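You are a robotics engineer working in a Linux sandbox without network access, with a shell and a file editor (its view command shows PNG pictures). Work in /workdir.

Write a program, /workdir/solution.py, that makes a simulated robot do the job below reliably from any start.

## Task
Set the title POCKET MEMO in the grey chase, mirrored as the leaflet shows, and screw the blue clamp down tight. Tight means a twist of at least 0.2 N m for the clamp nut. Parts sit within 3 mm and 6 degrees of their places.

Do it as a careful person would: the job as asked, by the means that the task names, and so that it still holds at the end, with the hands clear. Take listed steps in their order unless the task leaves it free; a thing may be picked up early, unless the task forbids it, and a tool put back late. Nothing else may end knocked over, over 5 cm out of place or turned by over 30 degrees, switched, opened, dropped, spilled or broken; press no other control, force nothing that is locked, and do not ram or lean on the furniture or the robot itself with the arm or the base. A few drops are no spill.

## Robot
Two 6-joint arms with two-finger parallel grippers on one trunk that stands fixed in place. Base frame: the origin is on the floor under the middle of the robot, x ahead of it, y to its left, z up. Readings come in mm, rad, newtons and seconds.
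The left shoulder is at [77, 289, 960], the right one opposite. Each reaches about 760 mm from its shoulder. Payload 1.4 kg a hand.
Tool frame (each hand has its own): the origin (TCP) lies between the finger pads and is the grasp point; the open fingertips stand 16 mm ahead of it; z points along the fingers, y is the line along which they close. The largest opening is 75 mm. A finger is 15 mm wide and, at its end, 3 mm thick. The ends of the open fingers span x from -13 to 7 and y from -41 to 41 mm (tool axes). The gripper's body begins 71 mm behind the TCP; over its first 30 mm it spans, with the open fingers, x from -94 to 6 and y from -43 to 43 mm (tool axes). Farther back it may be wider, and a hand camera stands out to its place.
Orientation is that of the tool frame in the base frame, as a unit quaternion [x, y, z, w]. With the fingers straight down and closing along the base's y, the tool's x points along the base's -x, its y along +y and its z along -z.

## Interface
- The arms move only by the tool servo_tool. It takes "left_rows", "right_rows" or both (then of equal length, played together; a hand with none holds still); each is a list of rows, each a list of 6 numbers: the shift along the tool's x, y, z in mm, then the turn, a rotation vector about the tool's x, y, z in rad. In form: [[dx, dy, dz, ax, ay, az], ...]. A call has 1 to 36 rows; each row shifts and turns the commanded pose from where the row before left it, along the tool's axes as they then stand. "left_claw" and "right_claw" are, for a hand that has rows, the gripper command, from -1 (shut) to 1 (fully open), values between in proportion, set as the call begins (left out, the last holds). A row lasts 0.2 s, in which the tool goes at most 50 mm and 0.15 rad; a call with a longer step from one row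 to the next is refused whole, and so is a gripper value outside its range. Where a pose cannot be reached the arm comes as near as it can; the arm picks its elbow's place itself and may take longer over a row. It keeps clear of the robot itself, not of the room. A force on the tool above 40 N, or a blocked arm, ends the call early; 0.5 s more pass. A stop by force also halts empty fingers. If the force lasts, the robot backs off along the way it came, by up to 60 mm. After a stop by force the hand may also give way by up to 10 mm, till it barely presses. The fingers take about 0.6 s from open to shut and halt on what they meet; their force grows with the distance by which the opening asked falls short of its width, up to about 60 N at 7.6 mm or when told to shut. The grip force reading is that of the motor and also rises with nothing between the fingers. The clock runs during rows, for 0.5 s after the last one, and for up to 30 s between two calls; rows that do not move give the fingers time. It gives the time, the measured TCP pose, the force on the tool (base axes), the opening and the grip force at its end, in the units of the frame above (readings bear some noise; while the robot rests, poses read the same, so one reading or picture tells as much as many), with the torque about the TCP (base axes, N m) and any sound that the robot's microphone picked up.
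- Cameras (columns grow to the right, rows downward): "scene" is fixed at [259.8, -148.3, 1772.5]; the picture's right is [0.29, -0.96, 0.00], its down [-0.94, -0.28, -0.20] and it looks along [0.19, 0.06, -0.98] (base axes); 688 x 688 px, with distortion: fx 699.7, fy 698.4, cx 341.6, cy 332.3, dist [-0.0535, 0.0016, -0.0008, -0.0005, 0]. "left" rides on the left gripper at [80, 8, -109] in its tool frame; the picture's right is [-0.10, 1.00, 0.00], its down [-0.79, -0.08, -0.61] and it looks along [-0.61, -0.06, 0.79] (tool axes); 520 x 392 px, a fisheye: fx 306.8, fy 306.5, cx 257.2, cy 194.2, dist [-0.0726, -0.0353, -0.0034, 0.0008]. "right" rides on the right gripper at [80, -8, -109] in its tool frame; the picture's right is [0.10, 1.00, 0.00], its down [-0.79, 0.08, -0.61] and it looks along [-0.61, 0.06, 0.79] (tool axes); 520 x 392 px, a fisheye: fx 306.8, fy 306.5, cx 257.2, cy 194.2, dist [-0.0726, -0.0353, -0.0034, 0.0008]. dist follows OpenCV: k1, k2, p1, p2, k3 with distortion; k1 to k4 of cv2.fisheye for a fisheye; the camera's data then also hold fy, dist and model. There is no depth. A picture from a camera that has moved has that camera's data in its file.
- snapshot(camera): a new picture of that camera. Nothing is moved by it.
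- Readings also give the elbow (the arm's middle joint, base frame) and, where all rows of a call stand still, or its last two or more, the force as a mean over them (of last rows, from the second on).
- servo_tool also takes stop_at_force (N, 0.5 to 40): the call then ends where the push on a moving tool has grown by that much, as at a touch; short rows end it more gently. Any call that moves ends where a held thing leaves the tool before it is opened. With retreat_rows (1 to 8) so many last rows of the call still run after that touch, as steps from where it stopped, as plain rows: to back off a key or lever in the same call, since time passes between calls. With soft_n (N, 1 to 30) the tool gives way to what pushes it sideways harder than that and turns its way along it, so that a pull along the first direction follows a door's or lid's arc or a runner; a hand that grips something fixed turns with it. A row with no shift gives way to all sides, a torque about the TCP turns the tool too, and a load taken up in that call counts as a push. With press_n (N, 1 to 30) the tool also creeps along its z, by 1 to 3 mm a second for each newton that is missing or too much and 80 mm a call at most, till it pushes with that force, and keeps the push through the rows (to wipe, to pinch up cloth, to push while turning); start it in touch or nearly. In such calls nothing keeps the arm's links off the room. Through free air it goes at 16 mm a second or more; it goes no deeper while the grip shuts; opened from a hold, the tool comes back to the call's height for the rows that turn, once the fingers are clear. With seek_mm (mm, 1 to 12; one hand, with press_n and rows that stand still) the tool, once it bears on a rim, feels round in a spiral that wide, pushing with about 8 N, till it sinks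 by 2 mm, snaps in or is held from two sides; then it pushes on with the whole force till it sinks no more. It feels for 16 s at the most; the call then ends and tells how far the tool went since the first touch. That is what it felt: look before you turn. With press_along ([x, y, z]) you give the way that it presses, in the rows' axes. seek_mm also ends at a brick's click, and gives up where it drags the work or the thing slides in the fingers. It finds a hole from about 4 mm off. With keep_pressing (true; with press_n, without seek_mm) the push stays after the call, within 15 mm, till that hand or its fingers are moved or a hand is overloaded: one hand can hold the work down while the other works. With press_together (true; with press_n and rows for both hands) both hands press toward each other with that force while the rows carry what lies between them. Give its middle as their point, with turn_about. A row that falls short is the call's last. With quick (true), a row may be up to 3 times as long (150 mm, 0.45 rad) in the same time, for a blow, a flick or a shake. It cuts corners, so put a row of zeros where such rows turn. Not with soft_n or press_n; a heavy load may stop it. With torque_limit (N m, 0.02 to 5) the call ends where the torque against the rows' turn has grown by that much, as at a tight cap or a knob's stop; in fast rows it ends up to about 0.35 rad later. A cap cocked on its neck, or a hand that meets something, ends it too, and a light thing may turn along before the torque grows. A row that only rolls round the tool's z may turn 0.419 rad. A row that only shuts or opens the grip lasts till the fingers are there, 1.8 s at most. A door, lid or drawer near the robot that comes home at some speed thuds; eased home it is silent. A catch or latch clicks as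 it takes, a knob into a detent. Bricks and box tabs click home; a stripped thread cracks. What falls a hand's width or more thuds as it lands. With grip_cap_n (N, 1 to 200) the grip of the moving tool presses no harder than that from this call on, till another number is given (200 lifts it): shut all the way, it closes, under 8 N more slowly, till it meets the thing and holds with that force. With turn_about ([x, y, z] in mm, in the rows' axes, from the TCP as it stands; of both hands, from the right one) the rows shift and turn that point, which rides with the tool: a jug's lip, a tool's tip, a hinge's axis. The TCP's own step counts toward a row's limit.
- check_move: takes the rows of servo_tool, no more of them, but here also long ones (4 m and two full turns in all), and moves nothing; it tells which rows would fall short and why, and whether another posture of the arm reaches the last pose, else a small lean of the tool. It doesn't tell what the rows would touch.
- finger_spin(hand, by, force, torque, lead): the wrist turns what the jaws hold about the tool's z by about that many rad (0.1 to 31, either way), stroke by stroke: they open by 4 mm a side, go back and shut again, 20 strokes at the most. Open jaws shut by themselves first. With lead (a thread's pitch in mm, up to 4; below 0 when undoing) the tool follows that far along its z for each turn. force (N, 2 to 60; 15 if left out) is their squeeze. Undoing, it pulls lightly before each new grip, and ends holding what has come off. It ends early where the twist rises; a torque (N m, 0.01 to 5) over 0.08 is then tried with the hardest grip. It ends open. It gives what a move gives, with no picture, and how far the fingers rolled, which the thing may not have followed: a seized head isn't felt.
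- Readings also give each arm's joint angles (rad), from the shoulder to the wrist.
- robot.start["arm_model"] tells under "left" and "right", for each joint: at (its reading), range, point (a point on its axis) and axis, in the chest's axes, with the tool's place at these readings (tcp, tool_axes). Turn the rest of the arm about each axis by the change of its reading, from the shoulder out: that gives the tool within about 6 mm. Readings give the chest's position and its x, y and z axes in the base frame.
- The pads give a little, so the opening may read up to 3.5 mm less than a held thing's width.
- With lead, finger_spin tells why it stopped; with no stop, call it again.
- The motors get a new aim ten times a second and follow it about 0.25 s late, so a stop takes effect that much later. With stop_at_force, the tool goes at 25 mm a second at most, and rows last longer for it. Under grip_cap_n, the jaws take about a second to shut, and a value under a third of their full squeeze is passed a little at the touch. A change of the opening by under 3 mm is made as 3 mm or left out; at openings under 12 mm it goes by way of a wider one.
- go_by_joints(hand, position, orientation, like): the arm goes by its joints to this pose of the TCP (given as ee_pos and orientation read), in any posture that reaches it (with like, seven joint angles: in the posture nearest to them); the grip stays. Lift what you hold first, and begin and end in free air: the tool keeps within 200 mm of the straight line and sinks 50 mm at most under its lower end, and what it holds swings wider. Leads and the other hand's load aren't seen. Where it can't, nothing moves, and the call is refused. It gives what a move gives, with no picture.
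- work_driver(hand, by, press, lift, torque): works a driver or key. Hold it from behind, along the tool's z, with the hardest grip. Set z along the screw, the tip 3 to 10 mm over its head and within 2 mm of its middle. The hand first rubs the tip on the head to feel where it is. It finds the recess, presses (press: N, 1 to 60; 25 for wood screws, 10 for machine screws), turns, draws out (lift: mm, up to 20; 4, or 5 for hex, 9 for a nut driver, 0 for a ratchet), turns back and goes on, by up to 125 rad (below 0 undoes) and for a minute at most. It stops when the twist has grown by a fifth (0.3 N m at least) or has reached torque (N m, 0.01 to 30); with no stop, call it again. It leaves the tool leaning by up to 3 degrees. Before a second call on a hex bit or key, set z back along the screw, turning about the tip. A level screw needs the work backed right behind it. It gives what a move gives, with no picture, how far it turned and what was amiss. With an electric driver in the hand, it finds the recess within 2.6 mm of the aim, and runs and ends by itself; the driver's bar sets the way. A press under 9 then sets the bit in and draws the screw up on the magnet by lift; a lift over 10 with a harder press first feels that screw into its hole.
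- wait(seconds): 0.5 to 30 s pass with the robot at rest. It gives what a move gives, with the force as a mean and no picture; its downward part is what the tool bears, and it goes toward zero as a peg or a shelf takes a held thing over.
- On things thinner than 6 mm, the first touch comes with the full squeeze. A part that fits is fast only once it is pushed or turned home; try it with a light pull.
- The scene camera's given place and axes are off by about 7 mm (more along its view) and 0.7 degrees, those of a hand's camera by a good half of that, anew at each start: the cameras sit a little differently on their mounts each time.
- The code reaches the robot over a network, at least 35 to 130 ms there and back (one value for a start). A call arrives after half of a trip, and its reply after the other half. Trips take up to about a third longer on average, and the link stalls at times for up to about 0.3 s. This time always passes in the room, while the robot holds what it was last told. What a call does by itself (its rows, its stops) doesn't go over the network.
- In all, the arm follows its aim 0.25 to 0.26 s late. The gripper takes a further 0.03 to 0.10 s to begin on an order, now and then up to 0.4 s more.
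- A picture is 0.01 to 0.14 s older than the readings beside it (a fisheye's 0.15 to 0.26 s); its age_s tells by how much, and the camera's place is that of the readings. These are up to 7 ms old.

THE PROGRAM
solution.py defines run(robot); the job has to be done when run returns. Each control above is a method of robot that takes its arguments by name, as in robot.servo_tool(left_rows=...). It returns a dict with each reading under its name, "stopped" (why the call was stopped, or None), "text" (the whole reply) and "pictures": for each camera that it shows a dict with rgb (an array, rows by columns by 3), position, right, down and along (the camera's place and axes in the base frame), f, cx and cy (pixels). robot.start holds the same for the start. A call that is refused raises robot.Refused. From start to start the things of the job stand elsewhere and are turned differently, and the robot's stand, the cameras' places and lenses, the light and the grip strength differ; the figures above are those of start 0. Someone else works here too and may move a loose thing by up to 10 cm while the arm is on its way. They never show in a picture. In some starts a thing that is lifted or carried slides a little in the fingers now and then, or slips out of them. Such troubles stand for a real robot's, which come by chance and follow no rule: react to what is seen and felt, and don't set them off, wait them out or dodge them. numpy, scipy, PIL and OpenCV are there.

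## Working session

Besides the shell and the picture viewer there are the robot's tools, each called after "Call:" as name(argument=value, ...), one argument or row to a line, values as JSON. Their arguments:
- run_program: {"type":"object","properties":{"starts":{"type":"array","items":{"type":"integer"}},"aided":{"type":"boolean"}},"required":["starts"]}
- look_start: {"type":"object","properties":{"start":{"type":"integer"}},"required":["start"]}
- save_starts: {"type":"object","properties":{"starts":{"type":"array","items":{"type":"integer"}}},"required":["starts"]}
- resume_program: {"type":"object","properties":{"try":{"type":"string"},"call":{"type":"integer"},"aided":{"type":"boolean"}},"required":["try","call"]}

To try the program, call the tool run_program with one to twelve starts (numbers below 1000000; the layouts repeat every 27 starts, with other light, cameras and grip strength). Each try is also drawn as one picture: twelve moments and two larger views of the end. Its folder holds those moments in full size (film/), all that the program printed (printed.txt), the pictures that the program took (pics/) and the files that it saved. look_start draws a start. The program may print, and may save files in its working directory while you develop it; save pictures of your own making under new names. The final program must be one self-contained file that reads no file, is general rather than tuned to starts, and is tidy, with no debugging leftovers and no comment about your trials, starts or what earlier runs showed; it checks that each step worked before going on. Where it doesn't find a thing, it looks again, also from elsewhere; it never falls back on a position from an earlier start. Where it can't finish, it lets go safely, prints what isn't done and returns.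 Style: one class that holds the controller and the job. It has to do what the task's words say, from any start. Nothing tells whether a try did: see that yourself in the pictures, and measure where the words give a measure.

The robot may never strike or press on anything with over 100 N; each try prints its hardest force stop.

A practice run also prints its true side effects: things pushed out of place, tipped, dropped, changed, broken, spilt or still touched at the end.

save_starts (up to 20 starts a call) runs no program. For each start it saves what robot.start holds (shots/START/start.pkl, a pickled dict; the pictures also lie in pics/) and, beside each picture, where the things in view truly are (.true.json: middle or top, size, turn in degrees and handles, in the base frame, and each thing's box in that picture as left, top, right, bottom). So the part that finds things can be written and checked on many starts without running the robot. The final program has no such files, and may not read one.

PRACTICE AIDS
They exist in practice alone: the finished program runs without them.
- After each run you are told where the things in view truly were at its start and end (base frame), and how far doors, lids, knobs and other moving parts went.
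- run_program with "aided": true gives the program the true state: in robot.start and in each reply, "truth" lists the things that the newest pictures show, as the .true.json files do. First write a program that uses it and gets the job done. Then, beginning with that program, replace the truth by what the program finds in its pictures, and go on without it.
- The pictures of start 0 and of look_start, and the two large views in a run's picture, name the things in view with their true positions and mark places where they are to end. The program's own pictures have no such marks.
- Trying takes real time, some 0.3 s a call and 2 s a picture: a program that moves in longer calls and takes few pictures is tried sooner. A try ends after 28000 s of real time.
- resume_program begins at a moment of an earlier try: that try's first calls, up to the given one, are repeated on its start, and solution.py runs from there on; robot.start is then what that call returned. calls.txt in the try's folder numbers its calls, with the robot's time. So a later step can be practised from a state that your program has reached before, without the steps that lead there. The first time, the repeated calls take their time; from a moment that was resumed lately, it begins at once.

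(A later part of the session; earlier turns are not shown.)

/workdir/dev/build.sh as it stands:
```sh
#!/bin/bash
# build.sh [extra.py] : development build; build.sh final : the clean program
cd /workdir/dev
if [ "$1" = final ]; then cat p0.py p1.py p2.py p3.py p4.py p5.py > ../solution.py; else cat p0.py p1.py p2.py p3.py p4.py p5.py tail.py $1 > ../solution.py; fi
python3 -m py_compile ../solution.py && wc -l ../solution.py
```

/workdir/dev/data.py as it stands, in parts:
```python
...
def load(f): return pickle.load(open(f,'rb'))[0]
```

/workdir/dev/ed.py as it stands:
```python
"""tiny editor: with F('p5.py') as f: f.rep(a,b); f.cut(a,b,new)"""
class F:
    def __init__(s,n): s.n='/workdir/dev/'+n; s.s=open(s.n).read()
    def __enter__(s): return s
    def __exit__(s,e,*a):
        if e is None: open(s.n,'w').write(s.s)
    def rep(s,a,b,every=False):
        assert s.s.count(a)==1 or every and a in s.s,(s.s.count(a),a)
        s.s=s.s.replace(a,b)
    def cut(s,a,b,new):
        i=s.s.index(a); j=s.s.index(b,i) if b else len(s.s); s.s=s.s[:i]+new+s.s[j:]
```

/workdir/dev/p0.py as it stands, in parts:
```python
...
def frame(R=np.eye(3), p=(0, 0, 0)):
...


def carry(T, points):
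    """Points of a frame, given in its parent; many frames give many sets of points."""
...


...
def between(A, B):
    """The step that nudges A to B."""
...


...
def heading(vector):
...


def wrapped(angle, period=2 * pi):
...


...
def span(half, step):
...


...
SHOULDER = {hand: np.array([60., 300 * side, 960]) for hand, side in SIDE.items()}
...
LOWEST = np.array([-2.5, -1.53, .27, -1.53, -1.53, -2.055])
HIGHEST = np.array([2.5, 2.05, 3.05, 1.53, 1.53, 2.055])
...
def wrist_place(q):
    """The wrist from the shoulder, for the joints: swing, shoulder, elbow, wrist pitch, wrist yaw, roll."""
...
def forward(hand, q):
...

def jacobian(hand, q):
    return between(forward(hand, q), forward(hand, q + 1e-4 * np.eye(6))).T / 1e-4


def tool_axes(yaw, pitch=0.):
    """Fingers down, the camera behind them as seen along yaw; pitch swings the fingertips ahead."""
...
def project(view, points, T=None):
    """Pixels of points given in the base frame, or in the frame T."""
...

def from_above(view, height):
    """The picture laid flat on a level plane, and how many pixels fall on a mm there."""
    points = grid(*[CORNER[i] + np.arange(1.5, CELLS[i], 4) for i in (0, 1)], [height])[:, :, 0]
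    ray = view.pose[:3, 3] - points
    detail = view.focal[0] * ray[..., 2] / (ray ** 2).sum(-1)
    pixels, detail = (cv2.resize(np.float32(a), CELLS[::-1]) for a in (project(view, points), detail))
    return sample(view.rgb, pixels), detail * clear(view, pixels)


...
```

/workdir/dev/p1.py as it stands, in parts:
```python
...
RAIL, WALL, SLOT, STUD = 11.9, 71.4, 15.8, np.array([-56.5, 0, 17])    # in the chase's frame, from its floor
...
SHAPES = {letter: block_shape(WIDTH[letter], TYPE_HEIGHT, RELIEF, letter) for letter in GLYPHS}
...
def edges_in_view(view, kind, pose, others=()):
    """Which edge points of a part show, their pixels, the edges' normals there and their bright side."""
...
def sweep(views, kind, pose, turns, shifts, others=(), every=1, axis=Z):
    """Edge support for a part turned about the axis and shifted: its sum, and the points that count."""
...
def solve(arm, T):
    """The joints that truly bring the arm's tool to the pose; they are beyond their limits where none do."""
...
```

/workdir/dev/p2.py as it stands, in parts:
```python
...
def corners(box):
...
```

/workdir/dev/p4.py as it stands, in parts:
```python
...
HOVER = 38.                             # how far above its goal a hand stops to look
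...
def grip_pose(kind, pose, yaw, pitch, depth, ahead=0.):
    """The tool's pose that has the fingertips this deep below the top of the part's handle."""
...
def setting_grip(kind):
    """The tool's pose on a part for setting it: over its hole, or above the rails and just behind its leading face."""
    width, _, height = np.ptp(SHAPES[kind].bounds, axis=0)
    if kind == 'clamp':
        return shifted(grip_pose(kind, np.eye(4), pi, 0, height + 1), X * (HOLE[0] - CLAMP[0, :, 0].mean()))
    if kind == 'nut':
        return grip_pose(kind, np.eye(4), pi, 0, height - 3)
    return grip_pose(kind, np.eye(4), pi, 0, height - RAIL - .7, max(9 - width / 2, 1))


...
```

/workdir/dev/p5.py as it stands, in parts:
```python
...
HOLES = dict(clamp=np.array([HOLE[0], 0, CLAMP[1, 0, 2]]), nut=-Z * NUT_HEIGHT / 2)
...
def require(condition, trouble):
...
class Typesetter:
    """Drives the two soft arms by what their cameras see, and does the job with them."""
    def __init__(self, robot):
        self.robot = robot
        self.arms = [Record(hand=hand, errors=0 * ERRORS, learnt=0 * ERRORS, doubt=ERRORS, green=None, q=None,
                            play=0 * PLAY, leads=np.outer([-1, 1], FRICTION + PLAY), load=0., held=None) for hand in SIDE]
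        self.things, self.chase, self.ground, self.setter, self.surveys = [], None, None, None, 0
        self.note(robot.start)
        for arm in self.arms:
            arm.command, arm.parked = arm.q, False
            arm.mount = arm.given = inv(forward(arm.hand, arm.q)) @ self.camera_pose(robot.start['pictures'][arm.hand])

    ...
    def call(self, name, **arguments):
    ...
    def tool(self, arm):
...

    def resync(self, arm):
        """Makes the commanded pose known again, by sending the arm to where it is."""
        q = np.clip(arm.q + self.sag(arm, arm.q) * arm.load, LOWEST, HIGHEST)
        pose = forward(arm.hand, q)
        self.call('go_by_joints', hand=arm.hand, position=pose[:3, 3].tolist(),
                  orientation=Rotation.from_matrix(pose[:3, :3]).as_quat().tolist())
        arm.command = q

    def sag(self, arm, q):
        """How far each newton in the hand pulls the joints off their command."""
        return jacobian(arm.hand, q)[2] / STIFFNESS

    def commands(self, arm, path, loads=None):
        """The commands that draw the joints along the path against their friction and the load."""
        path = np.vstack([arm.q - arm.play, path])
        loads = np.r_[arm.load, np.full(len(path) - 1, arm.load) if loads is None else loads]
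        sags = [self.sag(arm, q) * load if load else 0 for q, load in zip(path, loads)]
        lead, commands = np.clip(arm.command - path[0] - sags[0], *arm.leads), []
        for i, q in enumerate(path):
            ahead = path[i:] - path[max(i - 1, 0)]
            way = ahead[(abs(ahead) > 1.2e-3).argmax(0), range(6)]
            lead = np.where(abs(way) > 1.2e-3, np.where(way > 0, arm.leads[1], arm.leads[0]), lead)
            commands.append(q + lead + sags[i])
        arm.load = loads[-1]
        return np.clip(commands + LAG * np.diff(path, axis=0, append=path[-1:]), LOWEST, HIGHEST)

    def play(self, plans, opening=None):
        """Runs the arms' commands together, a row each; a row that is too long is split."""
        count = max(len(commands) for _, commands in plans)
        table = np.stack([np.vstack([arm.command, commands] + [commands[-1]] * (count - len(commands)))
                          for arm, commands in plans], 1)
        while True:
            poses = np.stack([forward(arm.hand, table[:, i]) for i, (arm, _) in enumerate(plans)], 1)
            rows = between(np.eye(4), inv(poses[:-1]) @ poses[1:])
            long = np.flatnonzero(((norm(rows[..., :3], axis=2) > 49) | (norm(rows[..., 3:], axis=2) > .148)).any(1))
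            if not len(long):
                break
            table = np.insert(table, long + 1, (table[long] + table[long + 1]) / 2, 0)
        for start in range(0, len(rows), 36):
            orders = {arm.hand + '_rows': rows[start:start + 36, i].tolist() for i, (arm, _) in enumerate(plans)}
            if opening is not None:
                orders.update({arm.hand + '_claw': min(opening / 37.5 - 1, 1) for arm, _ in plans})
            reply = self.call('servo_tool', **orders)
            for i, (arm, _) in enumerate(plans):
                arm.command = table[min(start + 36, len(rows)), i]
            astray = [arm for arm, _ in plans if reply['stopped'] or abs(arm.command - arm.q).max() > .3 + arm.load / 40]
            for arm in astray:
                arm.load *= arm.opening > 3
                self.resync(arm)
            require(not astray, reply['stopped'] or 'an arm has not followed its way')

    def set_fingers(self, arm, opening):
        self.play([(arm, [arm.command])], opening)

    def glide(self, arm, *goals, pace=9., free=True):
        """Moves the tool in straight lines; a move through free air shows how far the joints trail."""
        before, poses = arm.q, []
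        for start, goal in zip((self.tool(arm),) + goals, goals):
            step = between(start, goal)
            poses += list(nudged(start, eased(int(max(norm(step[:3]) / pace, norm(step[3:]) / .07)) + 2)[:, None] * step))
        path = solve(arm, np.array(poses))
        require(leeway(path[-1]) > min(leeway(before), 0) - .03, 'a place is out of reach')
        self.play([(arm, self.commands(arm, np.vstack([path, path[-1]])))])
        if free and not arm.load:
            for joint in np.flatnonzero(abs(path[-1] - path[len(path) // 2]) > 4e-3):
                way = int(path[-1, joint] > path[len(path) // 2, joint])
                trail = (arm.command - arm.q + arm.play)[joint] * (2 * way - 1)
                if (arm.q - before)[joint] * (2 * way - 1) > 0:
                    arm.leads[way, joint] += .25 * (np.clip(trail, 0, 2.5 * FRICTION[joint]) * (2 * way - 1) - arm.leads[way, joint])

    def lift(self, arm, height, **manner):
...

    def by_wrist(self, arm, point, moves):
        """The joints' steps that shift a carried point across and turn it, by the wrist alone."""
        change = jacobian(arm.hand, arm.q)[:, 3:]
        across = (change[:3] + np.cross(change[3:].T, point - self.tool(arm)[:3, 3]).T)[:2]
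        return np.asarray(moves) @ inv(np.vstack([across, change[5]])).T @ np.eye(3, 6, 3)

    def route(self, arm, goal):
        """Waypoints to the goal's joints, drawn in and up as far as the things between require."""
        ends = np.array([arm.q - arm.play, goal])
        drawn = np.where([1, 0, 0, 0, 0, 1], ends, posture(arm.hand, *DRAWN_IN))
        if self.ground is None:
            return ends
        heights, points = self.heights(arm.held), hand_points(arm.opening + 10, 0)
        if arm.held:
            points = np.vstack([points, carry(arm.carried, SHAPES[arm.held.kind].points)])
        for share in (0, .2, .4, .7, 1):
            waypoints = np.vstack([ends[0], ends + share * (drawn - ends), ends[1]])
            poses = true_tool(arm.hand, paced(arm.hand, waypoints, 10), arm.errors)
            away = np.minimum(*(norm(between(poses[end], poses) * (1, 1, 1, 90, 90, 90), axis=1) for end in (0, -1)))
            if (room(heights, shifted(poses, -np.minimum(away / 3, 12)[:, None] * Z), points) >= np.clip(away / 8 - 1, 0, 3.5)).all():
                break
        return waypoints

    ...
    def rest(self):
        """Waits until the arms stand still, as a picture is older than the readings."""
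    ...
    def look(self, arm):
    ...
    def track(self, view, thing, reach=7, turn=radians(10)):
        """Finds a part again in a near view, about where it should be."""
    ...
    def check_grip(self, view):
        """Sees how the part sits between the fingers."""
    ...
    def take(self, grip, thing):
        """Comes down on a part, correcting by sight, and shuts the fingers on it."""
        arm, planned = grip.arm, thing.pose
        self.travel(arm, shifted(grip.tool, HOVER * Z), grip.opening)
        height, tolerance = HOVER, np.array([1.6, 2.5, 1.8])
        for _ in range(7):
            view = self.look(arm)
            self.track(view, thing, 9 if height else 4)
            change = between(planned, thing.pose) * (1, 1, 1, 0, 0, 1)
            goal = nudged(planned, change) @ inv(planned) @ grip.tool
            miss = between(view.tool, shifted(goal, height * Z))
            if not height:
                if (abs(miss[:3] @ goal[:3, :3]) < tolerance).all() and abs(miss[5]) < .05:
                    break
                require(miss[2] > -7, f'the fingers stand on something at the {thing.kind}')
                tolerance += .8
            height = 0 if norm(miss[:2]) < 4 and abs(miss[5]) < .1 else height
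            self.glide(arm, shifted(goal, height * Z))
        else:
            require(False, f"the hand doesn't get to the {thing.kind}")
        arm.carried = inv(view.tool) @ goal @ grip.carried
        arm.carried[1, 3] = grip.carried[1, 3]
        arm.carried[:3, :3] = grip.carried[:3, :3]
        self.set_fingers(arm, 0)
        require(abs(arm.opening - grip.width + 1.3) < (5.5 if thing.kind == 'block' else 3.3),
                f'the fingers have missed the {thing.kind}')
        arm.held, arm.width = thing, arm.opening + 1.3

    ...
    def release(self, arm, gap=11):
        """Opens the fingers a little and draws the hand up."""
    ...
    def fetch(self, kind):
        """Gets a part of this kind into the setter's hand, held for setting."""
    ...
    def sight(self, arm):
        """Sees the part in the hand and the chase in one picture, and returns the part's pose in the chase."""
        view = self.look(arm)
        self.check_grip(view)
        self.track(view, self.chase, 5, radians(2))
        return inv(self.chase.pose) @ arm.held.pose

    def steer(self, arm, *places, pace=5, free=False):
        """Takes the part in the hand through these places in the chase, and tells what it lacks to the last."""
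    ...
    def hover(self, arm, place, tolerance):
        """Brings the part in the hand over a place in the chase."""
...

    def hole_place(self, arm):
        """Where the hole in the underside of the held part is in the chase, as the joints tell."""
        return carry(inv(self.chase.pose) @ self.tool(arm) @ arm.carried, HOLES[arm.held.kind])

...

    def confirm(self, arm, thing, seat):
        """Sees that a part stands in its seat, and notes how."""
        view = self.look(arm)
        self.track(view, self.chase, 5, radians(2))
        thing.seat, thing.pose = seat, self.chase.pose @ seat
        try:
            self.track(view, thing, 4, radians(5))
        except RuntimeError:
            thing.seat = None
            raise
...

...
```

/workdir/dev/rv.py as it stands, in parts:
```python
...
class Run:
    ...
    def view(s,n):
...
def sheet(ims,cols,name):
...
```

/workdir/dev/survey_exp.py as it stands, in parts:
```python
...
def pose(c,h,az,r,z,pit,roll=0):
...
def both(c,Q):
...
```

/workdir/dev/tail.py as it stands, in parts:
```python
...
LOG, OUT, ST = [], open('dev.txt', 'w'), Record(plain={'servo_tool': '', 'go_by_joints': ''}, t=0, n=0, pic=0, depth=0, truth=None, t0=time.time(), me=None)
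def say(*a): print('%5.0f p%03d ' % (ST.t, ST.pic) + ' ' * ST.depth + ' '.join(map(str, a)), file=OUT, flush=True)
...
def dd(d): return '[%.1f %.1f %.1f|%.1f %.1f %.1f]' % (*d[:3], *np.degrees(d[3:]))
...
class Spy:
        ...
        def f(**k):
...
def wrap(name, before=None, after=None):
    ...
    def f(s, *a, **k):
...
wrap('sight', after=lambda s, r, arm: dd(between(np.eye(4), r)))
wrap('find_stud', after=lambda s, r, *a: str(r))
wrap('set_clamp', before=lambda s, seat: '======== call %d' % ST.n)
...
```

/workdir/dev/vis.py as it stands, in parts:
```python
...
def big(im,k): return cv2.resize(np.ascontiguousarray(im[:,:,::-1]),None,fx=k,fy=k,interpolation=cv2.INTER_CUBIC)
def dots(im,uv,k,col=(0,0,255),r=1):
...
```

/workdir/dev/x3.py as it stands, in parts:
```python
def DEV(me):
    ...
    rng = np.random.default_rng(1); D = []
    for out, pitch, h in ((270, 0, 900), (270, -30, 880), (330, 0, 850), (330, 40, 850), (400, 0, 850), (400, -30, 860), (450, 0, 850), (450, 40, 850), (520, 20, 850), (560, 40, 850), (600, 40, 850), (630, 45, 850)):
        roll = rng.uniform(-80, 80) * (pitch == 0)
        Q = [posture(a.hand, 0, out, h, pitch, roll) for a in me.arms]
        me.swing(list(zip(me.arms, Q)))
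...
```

Call:
run_program(
  starts=[19,16,1,23],
  aided=true,
)

```text
start 19: the program ran to its end; ended at 51 s after 25 calls; force stops 1, the hardest at 43 N; side effects: none; picture: runs/020_start19/film.png
truly, at the start (base frame, mm): type chase middle [378.0, 57.0, 755.0], turned 138.0 degrees; letter p block middle [476.0, -63.0, 752.0], turned -131.0 degrees; letter o block middle [518.0, -220.0, 760.0], turned -112.0 degrees; letter c block middle [508.0, -22.0, 752.0], turned 62.0 degrees; letter k block middle [529.0, 238.0, 760.0], turned 87.0 degrees; letter e block middle [487.0, 126.0, 752.0], turned -175.0 degrees; letter t block middle [642.0, -22.0, 752.0], turned -26.0 degrees; type spacer middle [361.0, 224.0, 750.0], turned 8.0 degrees; letter m block middle [634.0, 162.0, 752.0], turned -8.0 degrees; letter e block middle [326.0, -71.0, 752.0], turned 118.0 degrees; letter m block middle [348.0, -163.0, 752.0], turned 55.0 degrees; letter o block middle [489.0, 34.0, 752.0], turned -74.0 degrees; type spacer middle [502.0, 78.0, 750.0], turned -76.0 degrees; line clamp middle [580.0, 63.0, 750.0], turned -53.0 degrees; clamp nut middle [594.0, -30.0, 746.0], turned 106.0 degrees; letter r block middle [495.0, 230.0, 760.0], turned -90.0 degrees
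truly, at the end (base frame, mm): type chase middle [378.0, 57.0, 755.0], turned 138.0 degrees; letter p block middle [476.0, -63.0, 752.0], turned -131.0 degrees; letter o block middle [518.0, -220.0, 760.0], turned -112.0 degrees; letter c block middle [508.0, -22.0, 752.0], turned 62.0 degrees; letter k block middle [529.0, 238.0, 760.0], turned 87.0 degrees; letter e block middle [487.0, 126.0, 752.0], turned -175.0 degrees; letter t block middle [642.0, -22.0, 752.0], turned -26.0 degrees; type spacer middle [361.0, 224.0, 750.0], turned 8.0 degrees; letter m block middle [634.0, 162.0, 752.0], turned -8.0 degrees; letter e block middle [326.0, -71.0, 752.0], turned 118.0 degrees; letter m block middle [348.0, -163.0, 752.0], turned 55.0 degrees; letter o block middle [489.0, 34.0, 752.0], turned -74.0 degrees; type spacer middle [502.0, 78.0, 750.0], turned -76.0 degrees; line clamp middle [580.0, 63.0, 750.0], turned -53.0 degrees; clamp nut middle [594.0, -30.0, 746.0], turned 106.0 degrees; letter r block middle [495.0, 230.0, 760.0], turned -90.0 degrees

start 16: the program ran to its end; ended at 104 s after 50 calls; force stops 0; side effects: none; picture: runs/020_start16/film.png
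truly, at the start (base frame, mm): type chase middle [423.0, -14.0, 755.0], turned -7.0 degrees; letter p block middle [455.0, -360.0, 760.0], turned -122.0 degrees; letter o block middle [573.0, -240.0, 752.0], turned -113.0 degrees; letter c block middle [576.0, -323.0, 752.0], turned 38.0 degrees; letter k block middle [592.0, -42.0, 752.0], turned -178.0 degrees; letter e block middle [620.0, 83.0, 752.0], turned 76.0 degrees; letter t block middle [429.0, 196.0, 760.0], turned 99.0 degrees; type spacer middle [406.0, -233.0, 758.0], turned -53.0 degrees; letter m block middle [388.0, -96.0, 752.0], turned -51.0 degrees; letter e block middle [667.0, -207.0, 752.0], turned 19.0 degrees; letter m block middle [335.0, -157.0, 752.0], turned 105.0 degrees; letter o block middle [646.0, -1.0, 752.0], turned 153.0 degrees; type spacer middle [538.0, -14.0, 750.0], turned -169.0 degrees; line clamp middle [452.0, -133.0, 750.0], turned -63.0 degrees; clamp nut middle [524.0, -172.0, 746.0], turned 59.0 degrees; letter f block middle [402.0, -349.0, 760.0], turned -98.0 degrees
truly, at the end (base frame, mm): type chase middle [423.0, -14.0, 755.0], turned -7.0 degrees; letter p block middle [455.0, -360.0, 760.0], turned -122.0 degrees; letter o block middle [573.0, -240.0, 752.0], turned -113.0 degrees; letter c block middle [576.0, -323.0, 752.0], turned 38.0 degrees; letter k block middle [592.0, -42.0, 752.0], turned -178.0 degrees; letter e block middle [620.0, 83.0, 752.0], turned 76.0 degrees; letter t block middle [429.0, 196.0, 760.0], turned 99.0 degrees; type spacer middle [406.0, -233.0, 758.0], turned -53.0 degrees; letter m block middle [388.0, -96.0, 752.0], turned -51.0 degrees; letter e block middle [667.0, -207.0, 752.0], turned 19.0 degrees; letter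 m block middle [335.0, -157.0, 752.0], turned 105.0 degrees; letter o block middle [646.0, -1.0, 752.0], turned 153.0 degrees; type spacer middle [538.0, -14.0, 750.0], turned -169.0 degrees; line clamp middle [452.0, -133.0, 750.0], turned -63.0 degrees; clamp nut middle [524.0, -172.0, 746.0], turned 59.0 degrees; paste cloth middle [450.0, 353.0, 760.0], its own corners [[384.0, 374.0, 745.0], [372.0, 259.0, 745.0], [480.0, 270.0, 746.0], [527.0, 389.0, 747.0]], 40% lying open

start 1: the program ran to its end; ended at 105 s after 50 calls; force stops 0; side effects: none; picture: runs/020_start1/film.png
truly, at the start (base frame, mm): type chase middle [465.0, 76.0, 755.0], turned -90.0 degrees; letter p block middle [365.0, -81.0, 752.0], turned 108.0 degrees; letter o block middle [288.0, 88.0, 752.0], turned 180.0 degrees; letter c block middle [486.0, -64.0, 760.0], turned -114.0 degrees; letter k block middle [511.0, 292.0, 760.0], turned -151.0 degrees; letter e block middle [564.0, -9.0, 752.0], turned -169.0 degrees; letter t block middle [411.0, 243.0, 760.0], turned 125.0 degrees; type spacer middle [590.0, 78.0, 750.0], turned -55.0 degrees; letter m block middle [584.0, 236.0, 752.0], turned 164.0 degrees; letter e block middle [441.0, -243.0, 752.0], turned -67.0 degrees; letter m block middle [647.0, 106.0, 752.0], turned 87.0 degrees; letter o block middle [584.0, 147.0, 752.0], turned 65.0 degrees; type spacer middle [603.0, 114.0, 750.0], turned -67.0 degrees; line clamp middle [381.0, 28.0, 750.0], turned -175.0 degrees; clamp nut middle [638.0, -53.0, 746.0], turned 10.0 degrees; letter f block middle [447.0, -168.0, 760.0], turned -90.0 degrees
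truly, at the end (base frame, mm): type chase middle [465.0, 76.0, 755.0], turned -90.0 degrees; letter p block middle [365.0, -81.0, 752.0], turned 108.0 degrees; letter o block middle [288.0, 88.0, 752.0], turned 180.0 degrees; letter c block middle [486.0, -64.0, 760.0], turned -114.0 degrees; letter k block middle [511.0, 292.0, 760.0], turned -151.0 degrees; letter e block middle [564.0, -9.0, 752.0], turned -169.0 degrees; letter t block middle [411.0, 243.0, 760.0], turned 125.0 degrees; type spacer middle [590.0, 78.0, 750.0], turned -55.0 degrees; letter m block middle [584.0, 236.0, 752.0], turned 164.0 degrees; letter e block middle [441.0, -243.0, 752.0], turned -67.0 degrees; letter m block middle [647.0, 106.0, 752.0], turned 87.0 degrees; letter o block middle [584.0, 147.0, 752.0], turned 65.0 degrees; type spacer middle [603.0, 114.0, 750.0], turned -67.0 degrees; line clamp middle [381.0, 28.0, 750.0], turned -175.0 degrees; clamp nut middle [638.0, -53.0, 746.0], turned 10.0 degrees; letter r block middle [460.0, 283.0, 760.0], turned -90.0 degrees

start 23: the program ran to its end; ended at 105 s after 50 calls; force stops 0; side effects: none; picture: runs/020_start23/film.png
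truly, at the start (base frame, mm): type chase middle [343.0, 96.0, 755.0], turned 178.0 degrees; letter p block middle [473.0, -309.0, 752.0], turned 107.0 degrees; letter o block middle [622.0, 120.0, 752.0], turned 110.0 degrees; letter c block middle [431.0, 16.0, 752.0], turned -146.0 degrees; letter k block middle [635.0, 179.0, 752.0], turned -2.0 degrees; letter e block middle [484.0, 43.0, 752.0], turned 47.0 degrees; letter t block middle [510.0, 0.0, 752.0], turned 6.0 degrees; type spacer middle [482.0, 89.0, 750.0], turned -58.0 degrees; letter m block middle [432.0, 279.0, 760.0], turned -165.0 degrees; letter e block middle [299.0, 186.0, 752.0], turned 132.0 degrees; letter m block middle [526.0, 37.0, 752.0], turned 156.0 degrees; letter o block middle [442.0, 177.0, 760.0], turned -58.0 degrees; type spacer middle [601.0, 53.0, 750.0], turned -34.0 degrees; line clamp middle [625.0, -87.0, 750.0], turned 74.0 degrees; clamp nut middle [520.0, 95.0, 746.0], turned 90.0 degrees; letter f block middle [447.0, -218.0, 760.0], turned -90.0 degrees
truly, at the end (base frame, mm): type chase middle [343.0, 96.0, 755.0], turned 178.0 degrees; letter p block middle [473.0, -309.0, 752.0], turned 107.0 degrees; letter o block middle [622.0, 120.0, 752.0], turned 110.0 degrees; letter c block middle [431.0, 16.0, 752.0], turned -146.0 degrees; letter k block middle [635.0, 179.0, 752.0], turned -2.0 degrees; letter e block middle [484.0, 43.0, 752.0], turned 47.0 degrees; letter t block middle [510.0, 0.0, 752.0], turned 6.0 degrees; type spacer middle [482.0, 89.0, 750.0], turned -58.0 degrees; letter m block middle [432.0, 279.0, 760.0], turned -165.0 degrees; letter e block middle [299.0, 186.0, 752.0], turned 132.0 degrees; letter m block middle [526.0,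 37.0, 752.0], turned 156.0 degrees; letter o block middle [442.0, 177.0, 760.0], turned -58.0 degrees; type spacer middle [601.0, 53.0, 750.0], turned -34.0 degrees; line clamp middle [625.0, -87.0, 750.0], turned 74.0 degrees; clamp nut middle [520.0, 95.0, 746.0], turned 90.0 degrees; leaflet middle [785.0, 143.0, 873.0], turned -86.0 degrees
```

```bash
cd /workdir/dev; cat ../runs/020_start19/dev.txt | cut -c1-400 | head -5; cat > a.py <<'E'
from rv import *
np.set_printoptions(precision=0)
for st in (16,1,23):
    D=pickle.load(open(f'/workdir/runs/020_start{st}/log.pkl','rb'))[-1][1]
    for a in (0,1):
        print(st,a)
        for j in range(6):
            up,dn=[],[]
            for i in range(0,len(D),4):
                t=[(d[1][a][1]-d[1][a][0])[j]*1e3 for d in D[i+1:i+3]]
                if D[i+1][2][j]<0: t=t[::-1]
                up.append(t[0]);dn.append(t[1])
            up,dn=np.array(up),np.array(dn)
            print('  j%d bias'%j,((up+dn)/2).round().astype(int),'fric',((up-dn)/2).round().astype(int))
E
python3 a.py
```

```text
   49 p000 SAYS servo_tool  stopped in row 13 (left hand): the force on the tool passed its limit at 43 N (the readings are from after the stop); the commanded pose is now the measured one
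   51 p000 TROUBLE stopped in row 13 (left hand): the force on the tool passed its limit at 43 N (the readings are from after the stop); the commanded pose is now the measured one 
   51 p000 Traceback (most recent call last):
  File "solution.py", line 1811, in run
    try: DEV(me)
16 0
  j0 bias [-1  1  1 -1  2  1  0  1  1  1  1  1] fric [9 8 8 7 9 6 7 7 9 8 6 7]
  j1 bias [ 1 -4 -3 -4 -4 26 -2 -1 -3 -3 -1  3] fric [21 23 18 16 28  0 25 22 32 28 31 31]
  j2 bias [ -5  -3  -2   0   0 -59  -3  -3  -4  -1  -6 -17] fric [19 15 13 14 21 49 14 17 24 16 25 18]
  j3 bias [ 0  1  0  0 -4 29 -3 -3 -1 -5 -2  8] fric [  7  14  10  19  13 -18  10  17  17  16  20  17]
  j4 bias [ 2  0 -1  0 -2  0  2 -1 -1  0  1 -2] fric [10 10  9 11 10 10 10 11 11 11 13  7]
  j5 bias [ 3 -1 -2  0  1  2  1  0 -2  0 -1 -3] fric [ 8  8  7 12  9  9 11 11 11 10  7  9]
16 1
  j0 bias [-1  0  0  2  0  1 -2  0  0  2  1  1] fric [3 6 7 5 5 6 6 5 6 6 4 6]
  j1 bias [ -4  -7  -6  -2  -5 -10 -10  -5  -6  -5  -6 -14] fric [19 25 20 16 26 45 26 22 27 29 28 36]
  j2 bias [ 0  2  4  0 -1 -4  9 -2  2 -2 -2 14] fric [ 16  12  13  18  18 -28  14  18  16  18  19  29]
  j3 bias [ -4  -4  -7  -2   1  -3  -5   0  -3  -3   1 -11] fric [ 9 11 12 14 11 26  8 17 12 17 17 23]
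  j4 bias [ 2  0  0 -2  1 -1  2  2  1 -3 -1 -1] fric [11 11 11 12  9  9 11 10 12 12 13 11]
  j5 bias [ 1  0 -2  0  2  1  5  2 -1  0  0 -1] fric [14 11  9 12 10  8 12 11 12  7 11  8]
1 0
  j0 bias [-4  1  1 -1  2  0  0 -1  3  0  1  1] fric [8 4 6 4 6 6 6 6 5 6 4 5]
  j1 bias [ -6  -4  -7  -6  -6 -17  -6  -6  -2  -4  -1  -3] fric [16 23 20 12 25 27 25 22 29 25 27 29]
  j2 bias [  0  -3   4  -2   1  21  -1   1  -7  -4 -11  -3] fric [11 13 13 14 16 -3 15 21 20 14 15 18]
  j3 bias [ 1  3 -4  0 -1 11  1 -2  4  2  6  0] fric [15 14 14 17 10 34 10 20 16 21 15 17]
  j4 bias [ 2  0  0  1  0  1  1  2 -1  2 -1 -2] fric [10  9 13 13  9  8 11  8 10  9 11 11]
  j5 bias [ 3 -1 -2  3  0  1  0  4 -1  1 -1  0] fric [ 8  7 11  9 12  8 10  9 10  8 10  8]
1 1
  j0 bias [ 1 -1 -3 -1 -1  1 -1  3  0  0  0  2] fric [8 7 8 6 9 8 7 8 9 8 6 8]
  j1 bias [-1 -4 -5 -2 -2 -4 -6 -4 -2 -4 -5 -1] fric [19 24 19 18 23  6 22 22 31 25 26 33]
  j2 bias [ -2  -2   0  -3  -7 -11  -1   0  -7  -5  -1  -7] fric [18 13 13 20 16 35  9 17 26 11 12 24]
  j3 bias [ 0  0  0  1  4  3 -2 -4  2 -1 -2  0] fric [  7  13  10  12   8 -11   3  13  20  20  10  22]
  j4 bias [ 0  2  1  1 -1 -2  0 -4  1  2  0 -1] fric [ 9  9 10 12  9 10  9  8 13  9 13 13]
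  j5 bias [0 0 3 0 4 0 2 0 3 2 4 1] fric [13  9 13 11 11  8 13 10 14 11 10 13]
23 0
  j0 bias [ 1 -1 -1  1  0  1  1  3  1  0  1  3] fric [6 7 6 9 6 6 6 7 5 6 4 5]
  j1 bias [-2 -4 -4 -3 -2 -4 -1 -1 -1 -4 -3 -2] fric [18 25 21 14 23 34 27 23 33 28 32 33]
  j2 bias [ -1  -2  -1   2  -4 -16  -5  -5  -6  -2  -4  -7] fric [14 12 13 15 13 -5 15 17 25 16 22 25]
  j3 bias [-2  0 -1 -6 -1  2  1  2  2 -1  0  1] fric [12 11 13 18  8 13 10 17 20 20 19 22]
  j4 bias [ 0  0  1 -1 -2 -1 -1 -4  2  0 -1 -1] fric [10 13 10  6 11 11 11  8 10  9 12 10]
  j5 bias [ 0  2  0  1  2 -4 -1 -1  0  1  1 -1] fric [ 8  9 11  8 11  7 11  8 10  8  7  9]
23 1
  j0 bias [0 1 3 5 3 1 2 5 3 4 2 3] fric [8 8 9 8 8 8 8 9 8 8 9 8]
  j1 bias [-2 -6 -3 -3 -4 -5  1 -5 -6 -4 -7 -2] fric [17 25 19 15 24 20 27 23 31 29 30 31]
  j2 bias [ -4   2  -1  -1  -2 -15  -8   1   1  -2   5  -4] fric [ 16  13  13  17  14 -59  13  19  21  18  19  16]
  j3 bias [ 2 -2  0 -2  0  7  3 -1 -3 -2 -6  3] fric [10 12 12 17 10 29  8 18 17 17 18 16]
  j4 bias [ 0  1 -3 -4  1  0 -1 -5 -2 -7 -3 -2] fric [11 12 11 12 10 10 11  9 10 12  9  8]
  j5 bias [-1  2 -3  1  0 -4 -2 -3 -2 -4 -4 -3] fric [10 10 10 10  9  7  9  8  8 10 10  8]
```

```bash
cd /workdir/dev; sed -i 's/(400, -30, 860), /(600, 39, 800), /; s/posture(a.hand, 0, out/posture(a.hand, 12, out/' x3.py; ./build.sh x3.py
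```

```text
1837 ../solution.py
```

Call:
run_program(
  starts=[19],
  aided=true,
)

```text
start 19: the program ran to its end; ended at 108 s after 50 calls; force stops 0; side effects: none; picture: runs/021_start19/film.png
truly, at the start (base frame, mm): type chase middle [378.0, 57.0, 755.0], turned 138.0 degrees; letter p block middle [476.0, -63.0, 752.0], turned -131.0 degrees; letter o block middle [518.0, -220.0, 760.0], turned -112.0 degrees; letter c block middle [508.0, -22.0, 752.0], turned 62.0 degrees; letter k block middle [529.0, 238.0, 760.0], turned 87.0 degrees; letter e block middle [487.0, 126.0, 752.0], turned -175.0 degrees; letter t block middle [642.0, -22.0, 752.0], turned -26.0 degrees; type spacer middle [361.0, 224.0, 750.0], turned 8.0 degrees; letter m block middle [634.0, 162.0, 752.0], turned -8.0 degrees; letter e block middle [326.0, -71.0, 752.0], turned 118.0 degrees; letter m block middle [348.0, -163.0, 752.0], turned 55.0 degrees; letter o block middle [489.0, 34.0, 752.0], turned -74.0 degrees; type spacer middle [502.0, 78.0, 750.0], turned -76.0 degrees; line clamp middle [580.0, 63.0, 750.0], turned -53.0 degrees; clamp nut middle [594.0, -30.0, 746.0], turned 106.0 degrees; letter r block middle [495.0, 230.0, 760.0], turned -90.0 degrees
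truly, at the end (base frame, mm): type chase middle [378.0, 57.0, 755.0], turned 138.0 degrees; letter p block middle [476.0, -63.0, 752.0], turned -131.0 degrees; letter o block middle [518.0, -220.0, 760.0], turned -112.0 degrees; letter c block middle [508.0, -22.0, 752.0], turned 62.0 degrees; letter k block middle [529.0, 238.0, 760.0], turned 87.0 degrees; letter e block middle [487.0, 126.0, 752.0], turned -175.0 degrees; letter t block middle [642.0, -22.0, 752.0], turned -26.0 degrees; type spacer middle [361.0, 224.0, 750.0], turned 8.0 degrees; letter m block middle [634.0, 162.0, 752.0], turned -8.0 degrees; letter e block middle [326.0, -71.0, 752.0], turned 118.0 degrees; letter m block middle [348.0, -163.0, 752.0], turned 55.0 degrees; letter o block middle [489.0, 34.0, 752.0], turned -74.0 degrees; type spacer middle [502.0, 78.0, 750.0], turned -76.0 degrees; line clamp middle [580.0, 63.0, 750.0], turned -53.0 degrees; clamp nut middle [594.0, -30.0, 746.0], turned 106.0 degrees; leaflet middle [790.0, 74.0, 873.0], turned -87.0 degrees
```

```bash
cd /workdir/dev; sed -i 's/(16,1,23)/(19,)/; s/020_start/021_start/' a.py; python3 a.py
```

```text
19 0
  j0 bias [-1 -1 -1 -3  3  1  3  1  2  1  1  0] fric [7 6 6 8 7 5 6 7 5 8 5 4]
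  j1 bias [-3 -3  1 -3  0 -4  2  0 -5 -3  1  0] fric [20 24 16 16 22 30 28 24 31 27 34 31]
  j2 bias [ -2  -3  -5  -4  -6  -6 -11  -7  -1  -4 -13 -12] fric [19 12  9 17 12 22 18 17 22 11 26 18]
  j3 bias [-1  0  3  1  2  4  7  1  0  2  6  5] fric [ 5 11 13 14  7 16 10 12 15 21 19 15]
  j4 bias [ 2 -1  1  3 -3  0  0  0 -1 -1  1  5] fric [12 10 12  8 11 12 10 10  9 14 12 10]
  j5 bias [ 1  0  0  2 -2 -1  0 -2 -2 -1 -2 -1] fric [12  9 11 11 10 10 14 12 12 13 10 10]
19 1
  j0 bias [ 0  0 -3 -2 -1 -2 -2  0 -1 -1 -1  0] fric [ 9  9 10  7  8  8  7  9  8  8  7  8]
  j1 bias [-1 -6 -5 -3 -4 -6 -7 -4 -8 -7 -6 -6] fric [17 23 19 13 25 29 25 20 27 25 26 31]
  j2 bias [-2 -2  2 -4 -4 -3  2 -6  2  2 -2 -1] fric [15 11 15 14 18 16 13 15 17 12 14 21]
  j3 bias [ 1  2 -1  3  3  0 -1  3 -1  0  0  1] fric [11 13 12 18 12 14  8 14 15 23 16 19]
  j4 bias [ 1  0  3  3  2  4  2  0  1 -1  2  2] fric [ 9 11 11 11  8 10  7  9 11 10 11 10]
  j5 bias [ 1 -1  4  4 -1  1  2 -2 -1  0  1 -1] fric [ 9 12 10 10 12  9 12 10 11 10  8 11]
```

```bash
cd /workdir/dev; cat > a.py <<'E'
from rv import *
R=Run('019_start19');ims=[]
for n in (38,39,40,42):
    v=R.view(n);F=R.fits[n]
    others=[f for f in F if f.kind!='chase'];f=[f for f in F if f.kind=='chase'][0]
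    print(n,sweep([v],'ends',f.pose,[0],np.outer(span(8,.5),f.pose[:3,0]),others))
    im=big(v.rgb,2);dots(im,edges_in_view(v,'chase',f.pose,others)[1],2,(0,0,255));ims.append(im[:560,280:780])
sheet(ims,4,'r')
E
python3 a.py
```

```text
38 (array([[ 2.43,  3.08,  3.11,  2.05, -0.55, -2.51, -2.98, -2.83, -2.35, -1.68, -1.29, -1.73, -2.06, -1.57,  1.96,  6.43,  7.79,  6.15,  2.11, -1.44, -2.5 , -2.2 , -1.79, -1.51, -1.12, -0.85, -0.62,
        -0.38, -0.11, -0.05, -0.09,  0.06,  0.22]]), array([[18., 18., 18., 18., 18., 18., 18., 18., 18., 18., 18., 18., 18., 18., 18., 18., 18., 18., 18., 18., 18., 18., 18., 18., 18., 18., 18., 18., 18., 18., 18., 18., 18.]]))
39 (array([[-0.33, -0.77, -1.23, -1.66, -2.  , -2.4 , -2.98, -3.57, -3.89, -4.18, -4.73, -4.64, -0.44,  5.74,  8.63,  9.16,  9.24,  9.24,  8.61,  5.4 , -0.97, -5.68, -6.47, -4.69, -1.36,  1.02,  1.34,
         0.33, -1.01, -1.98, -2.06, -1.92, -1.82]]), array([[29., 29., 29., 29., 29., 29., 29., 29., 29., 29., 29., 29., 29., 29., 29., 29., 29., 29., 29., 29., 29., 29., 29., 29., 29., 29., 29., 29., 29., 29., 29., 29., 29.]]))
40 (array([[-1.93,  1.99,  3.53,  3.04,  0.79, -2.12, -2.88, -3.8 , -4.35, -3.42, -2.82, -3.36, -4.53, -4.57,  3.17, 12.43, 17.06, 17.14, 10.41, -0.75, -5.66, -5.8 , -5.19, -4.19, -3.5 , -3.42, -3.72,
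        -3.67, -3.3 , -1.64,  1.82,  5.44,  7.98]]), array([[38., 38., 38., 38., 38., 38., 38., 38., 38., 38., 38., 38., 38., 38., 38., 38., 38., 38., 38., 38., 38., 38., 38., 38., 38., 38., 38., 38., 38., 38., 38., 38., 38.]]))
42 (array([[-1.42, -2.58, -3.44, -1.88,  1.36,  1.26,  0.2 , -1.63, -3.24, -4.14, -5.25, -5.07, -2.63,  1.82,  4.6 , 11.12, 16.81, 17.  , 11.29, -0.79, -6.39, -6.46, -5.23, -4.14, -3.12, -2.38, -2.81,
        -3.57, -3.65, -1.74,  3.22,  7.08,  8.85]]), array([[38., 38., 38., 38., 38., 38., 38., 38., 38., 38., 38., 38., 38., 38., 38., 38., 38., 38., 38., 38., 38., 38., 38., 38., 38., 38., 38., 38., 38., 38., 38., 38., 38.]]))
```

View /workdir/v/r.png

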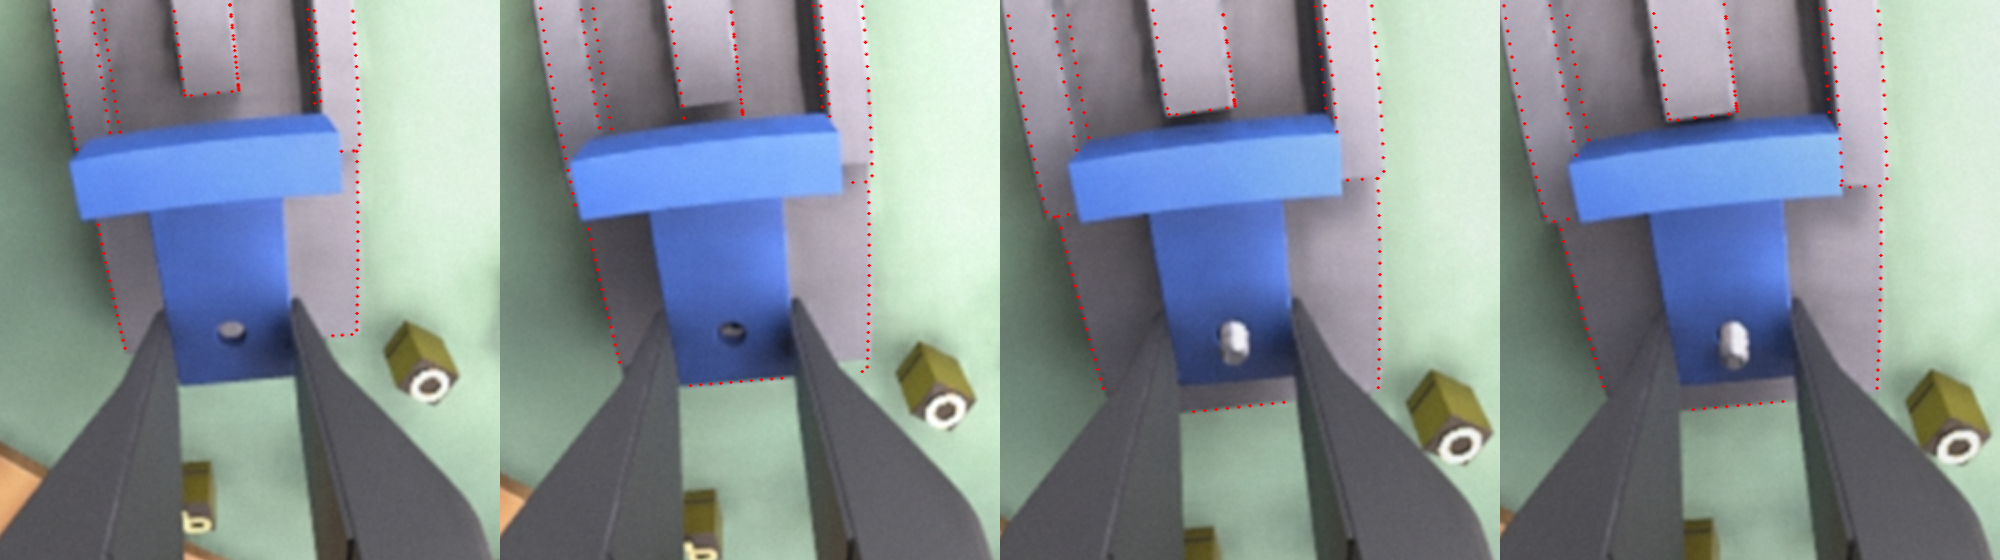

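```bash
cd /workdir/dev
python3 - <<'E'
from ed import F
with F('p0.py') as f:
    f.rep('''def jacobian(''','''def drag(q):
    """How the joints' friction grows with the weight that they bear."""
    return np.array([1, norm(wrist_place(q)[:2]) / 400, 1, 1 + abs(np.sin(q[1:4].sum())), 1, 1])


def jacobian(''')
    f.rep('''def from_above(''','''def hide(view, thing):
    """Leaves a part out of all further fits in the view."""
    for box in SHAPES[thing.kind].boxes:
        outer = project(view, corners(box + [[-1.5], [1.5]]), thing.pose)
        cv2.fillConvexPoly(view.free, cv2.convexHull(np.int32(outer.round())), 0)
    view.field = None


def from_above(''')
with F('p5.py') as f:
    f.cut("    def resync(","    def sag(",'''    def resync(self):
        """Makes the commanded poses known again after a stop, by sending the arms to where they are."""
        for arm in sorted(self.arms, key=lambda arm: arm.load):
            arm.load *= arm.opening > 3
            arm.command = np.clip(arm.q + self.sag(arm, arm.q) * arm.load, LOWEST, HIGHEST)
            pose = forward(arm.hand, arm.command)
            self.call('go_by_joints', hand=arm.hand, position=pose[:3, 3].tolist(),
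                      orientation=Rotation.from_matrix(pose[:3, :3]).as_quat().tolist())

''')
    f.rep("np.clip(arm.command - path[0] - sags[0], *arm.leads), []","np.clip((arm.command - path[0] - sags[0]) / drag(path[0]), *arm.leads), []")
    f.rep("commands.append(q + lead + sags[i])","commands.append(q + lead * drag(q) + sags[i])")
    f.rep("trail = (arm.command - arm.q + arm.play)[joint] * (2 * way - 1)","trail = ((arm.command - arm.q + arm.play) / drag(arm.q))[joint] * (2 * way - 1)")
    f.rep("def play(self, plans, opening=None):","def play(self, plans, opening=None, **manner):")
    f.rep("reply = self.call('servo_tool', **orders)","reply = self.call('servo_tool', **orders, **manner)")
    f.cut("            astray = [arm","    def set_fingers",'''            if reply['stopped'] or any(abs(arm.command - arm.q).max() > .3 + arm.load / 40 for arm, _ in plans):
                self.resync()
                require(manner and reply['stopped'], reply['stopped'] or 'an arm has not followed its way')
                break
        return reply

''')
    f.rep("""        for arm in self.arms:
            self.resync(arm)
        for _ in range(20):""","""        self.resync()
        for _ in range(20):""")
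    f.rep("""        self.check_grip(view)
        self.track(view, self.chase, 5, radians(2))""","""        self.check_grip(view)
        hide(view, arm.held)
        self.track(view, self.chase, 5, radians(2))""")
    f.rep("height, tolerance = HOVER, np.array([1.6, 2.5, 1.8])","height, tolerance = HOVER, np.array([3, 5.5, 2.2] if thing.kind == 'clamp' else [1.6, 2.5, 1.8])")
    f.cut("    def by_wrist(","    def route(","")
    f.cut("    def hole_place(","    def confirm(",'''    def thread(self, arm):
        """Puts the hole of the held part over the stud, and tells how high its underside has come to rest."""
        hole = HOLES[arm.held.kind]
        for _ in range(4):
            self.hover(arm, STUD - hole - 3 * X - 16 * Z, 4)
            self.steer(arm, STUD - hole - 3 * X + 4 * Z, pace=3, free=True)
            self.sight(arm)
            self.steer(arm, STUD - hole + 2 * Z, pace=3)
            self.call('servo_tool', **{arm.hand + '_rows': [[0] * 6] * 2}, press_n=4, seek_mm=5)
            self.resync()
            place = carry(self.sight(arm), hole)
            if norm((place - STUD)[:2]) < 3 and place[2] < STUD[2] - 2:
                return place[2]
            self.lift(arm, 25)
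        require(False, f"the {arm.held.kind} doesn't go over the stud")

    def set_clamp(self, seat):
        arm, thing = self.setter, self.fetch('clamp')
        self.thread(arm)
        self.steer(arm, seat[:3, 3] - 2 * Z, pace=3)
        self.release(arm, 8)
        self.confirm(arm, thing, seat)

    def set_nut(self, seat):
        arm, thing = self.setter, self.fetch('nut')
        self.thread(arm)
        self.screw(arm, thing, seat)

''')
with F('p4.py') as f:
    f.rep("grip_pose(kind, np.eye(4), pi, 0, height + 1)","grip_pose(kind, np.eye(4), pi, 0, height + .5)")
with F('tail.py') as f:
    f.rep("wrap('find_stud', after","wrap('thread', after")
E
cat > x4.py <<'E'
_seats = seats
def seats(): s = list(_seats()); return s[12:]
MAXREC = 2
def nut_truth(): return [(t['foot_top_z'], t['yaw'], t['tilt']) for t in ST.truth if 'nut' in t['name']] + [t['yaw'] for t in ST.truth if 'chase' in t['name']]
def screw(self, arm, thing, seat):
    def tools(rolls, tips):
        stud = carry(self.chase.pose, STUD * (1, 1, 0))
        R = tool_axes(heading(stud - SHOULDER[arm.hand]) + np.asarray(rolls))
        return frame(R, stud + 1.5 * R[..., 0] + np.multiply.outer(np.add(tips, 16), Z))
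    def turn(roll, tips, pace=.11, **manner):
        now = self.tool(arm)
        stud = carry(self.chase.pose, STUD * (1, 1, 0))
        r0 = wrapped(heading(-now[:3, 0]) - heading(stud - SHOULDER[arm.hand])); t0 = now[2, 3] - stud[2] - 16
        n = int(abs(roll - r0) / pace) + 4
        speeds = np.minimum(np.minimum(np.arange(1, n + 1), np.arange(n, 0, -1)), 3); s = np.r_[np.cumsum(speeds) / speeds.sum(), 1]
        P = tools(r0 + s * (roll - r0), t0 + s * (tips - t0))
        r = self.play([(arm, self.commands(arm, solve(arm, P)))], **manner)
        say('turn %.2f->%.2f' % (r0, roll), 'miss', dd(between(self.tool(arm), P[-1])), 'trail', (arm.command - arm.q) * 1e3, 'tq', r[arm.hand + '_torque'], 'w', arm.opening)
        return r
    arm.load = 0
    stud = carry(self.chase.pose, STUD * (1, 1, 0))
    tips = self.tool(arm)[2, 3] - stud[2] - 16 - 3
    for stroke in range(22):
        r = turn(-1.7, tips, torque_limit=.15)
        if r['stopped']: break
        self.set_fingers(arm, 40); arm.held = None
        turn(1.7, 9.5)
        view = self.look(arm)
        self.track(view, self.chase, 4, radians(3))
        say('truth', nut_truth(), 'vis', dd(between(self.tool(arm), tools(1.7, 9.5))))
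        self.play([(arm, [arm.command] * 4)], 0, grip_cap_n=10)
        say('grip', ST.last[arm.hand + '_grasp_force'], arm.opening)
        tips = 7
    self.look(arm); say('truth', nut_truth())
    self.play([(arm, [arm.command] * 4)], 0, grip_cap_n=200)
    q0 = arm.q
    for k in range(22):
        c = arm.command - np.eye(6)[5] * .012
        r = self.play([(arm, [c, c, c])])
        if k % 2: self.look(arm)
        say('tight', k, 'trail', ((arm.command - arm.q) * 1e3)[5].round(), 'moved', ((arm.q - q0) * 1e3)[5].round(), r[arm.hand + '_torque'], r[arm.hand + '_grasp_force'], nut_truth())
    self.set_fingers(arm, 40); self.lift(arm, 40)
Typesetter.screw = screw
E
./build.sh x4.py
```

```text
1840 ../solution.py
```

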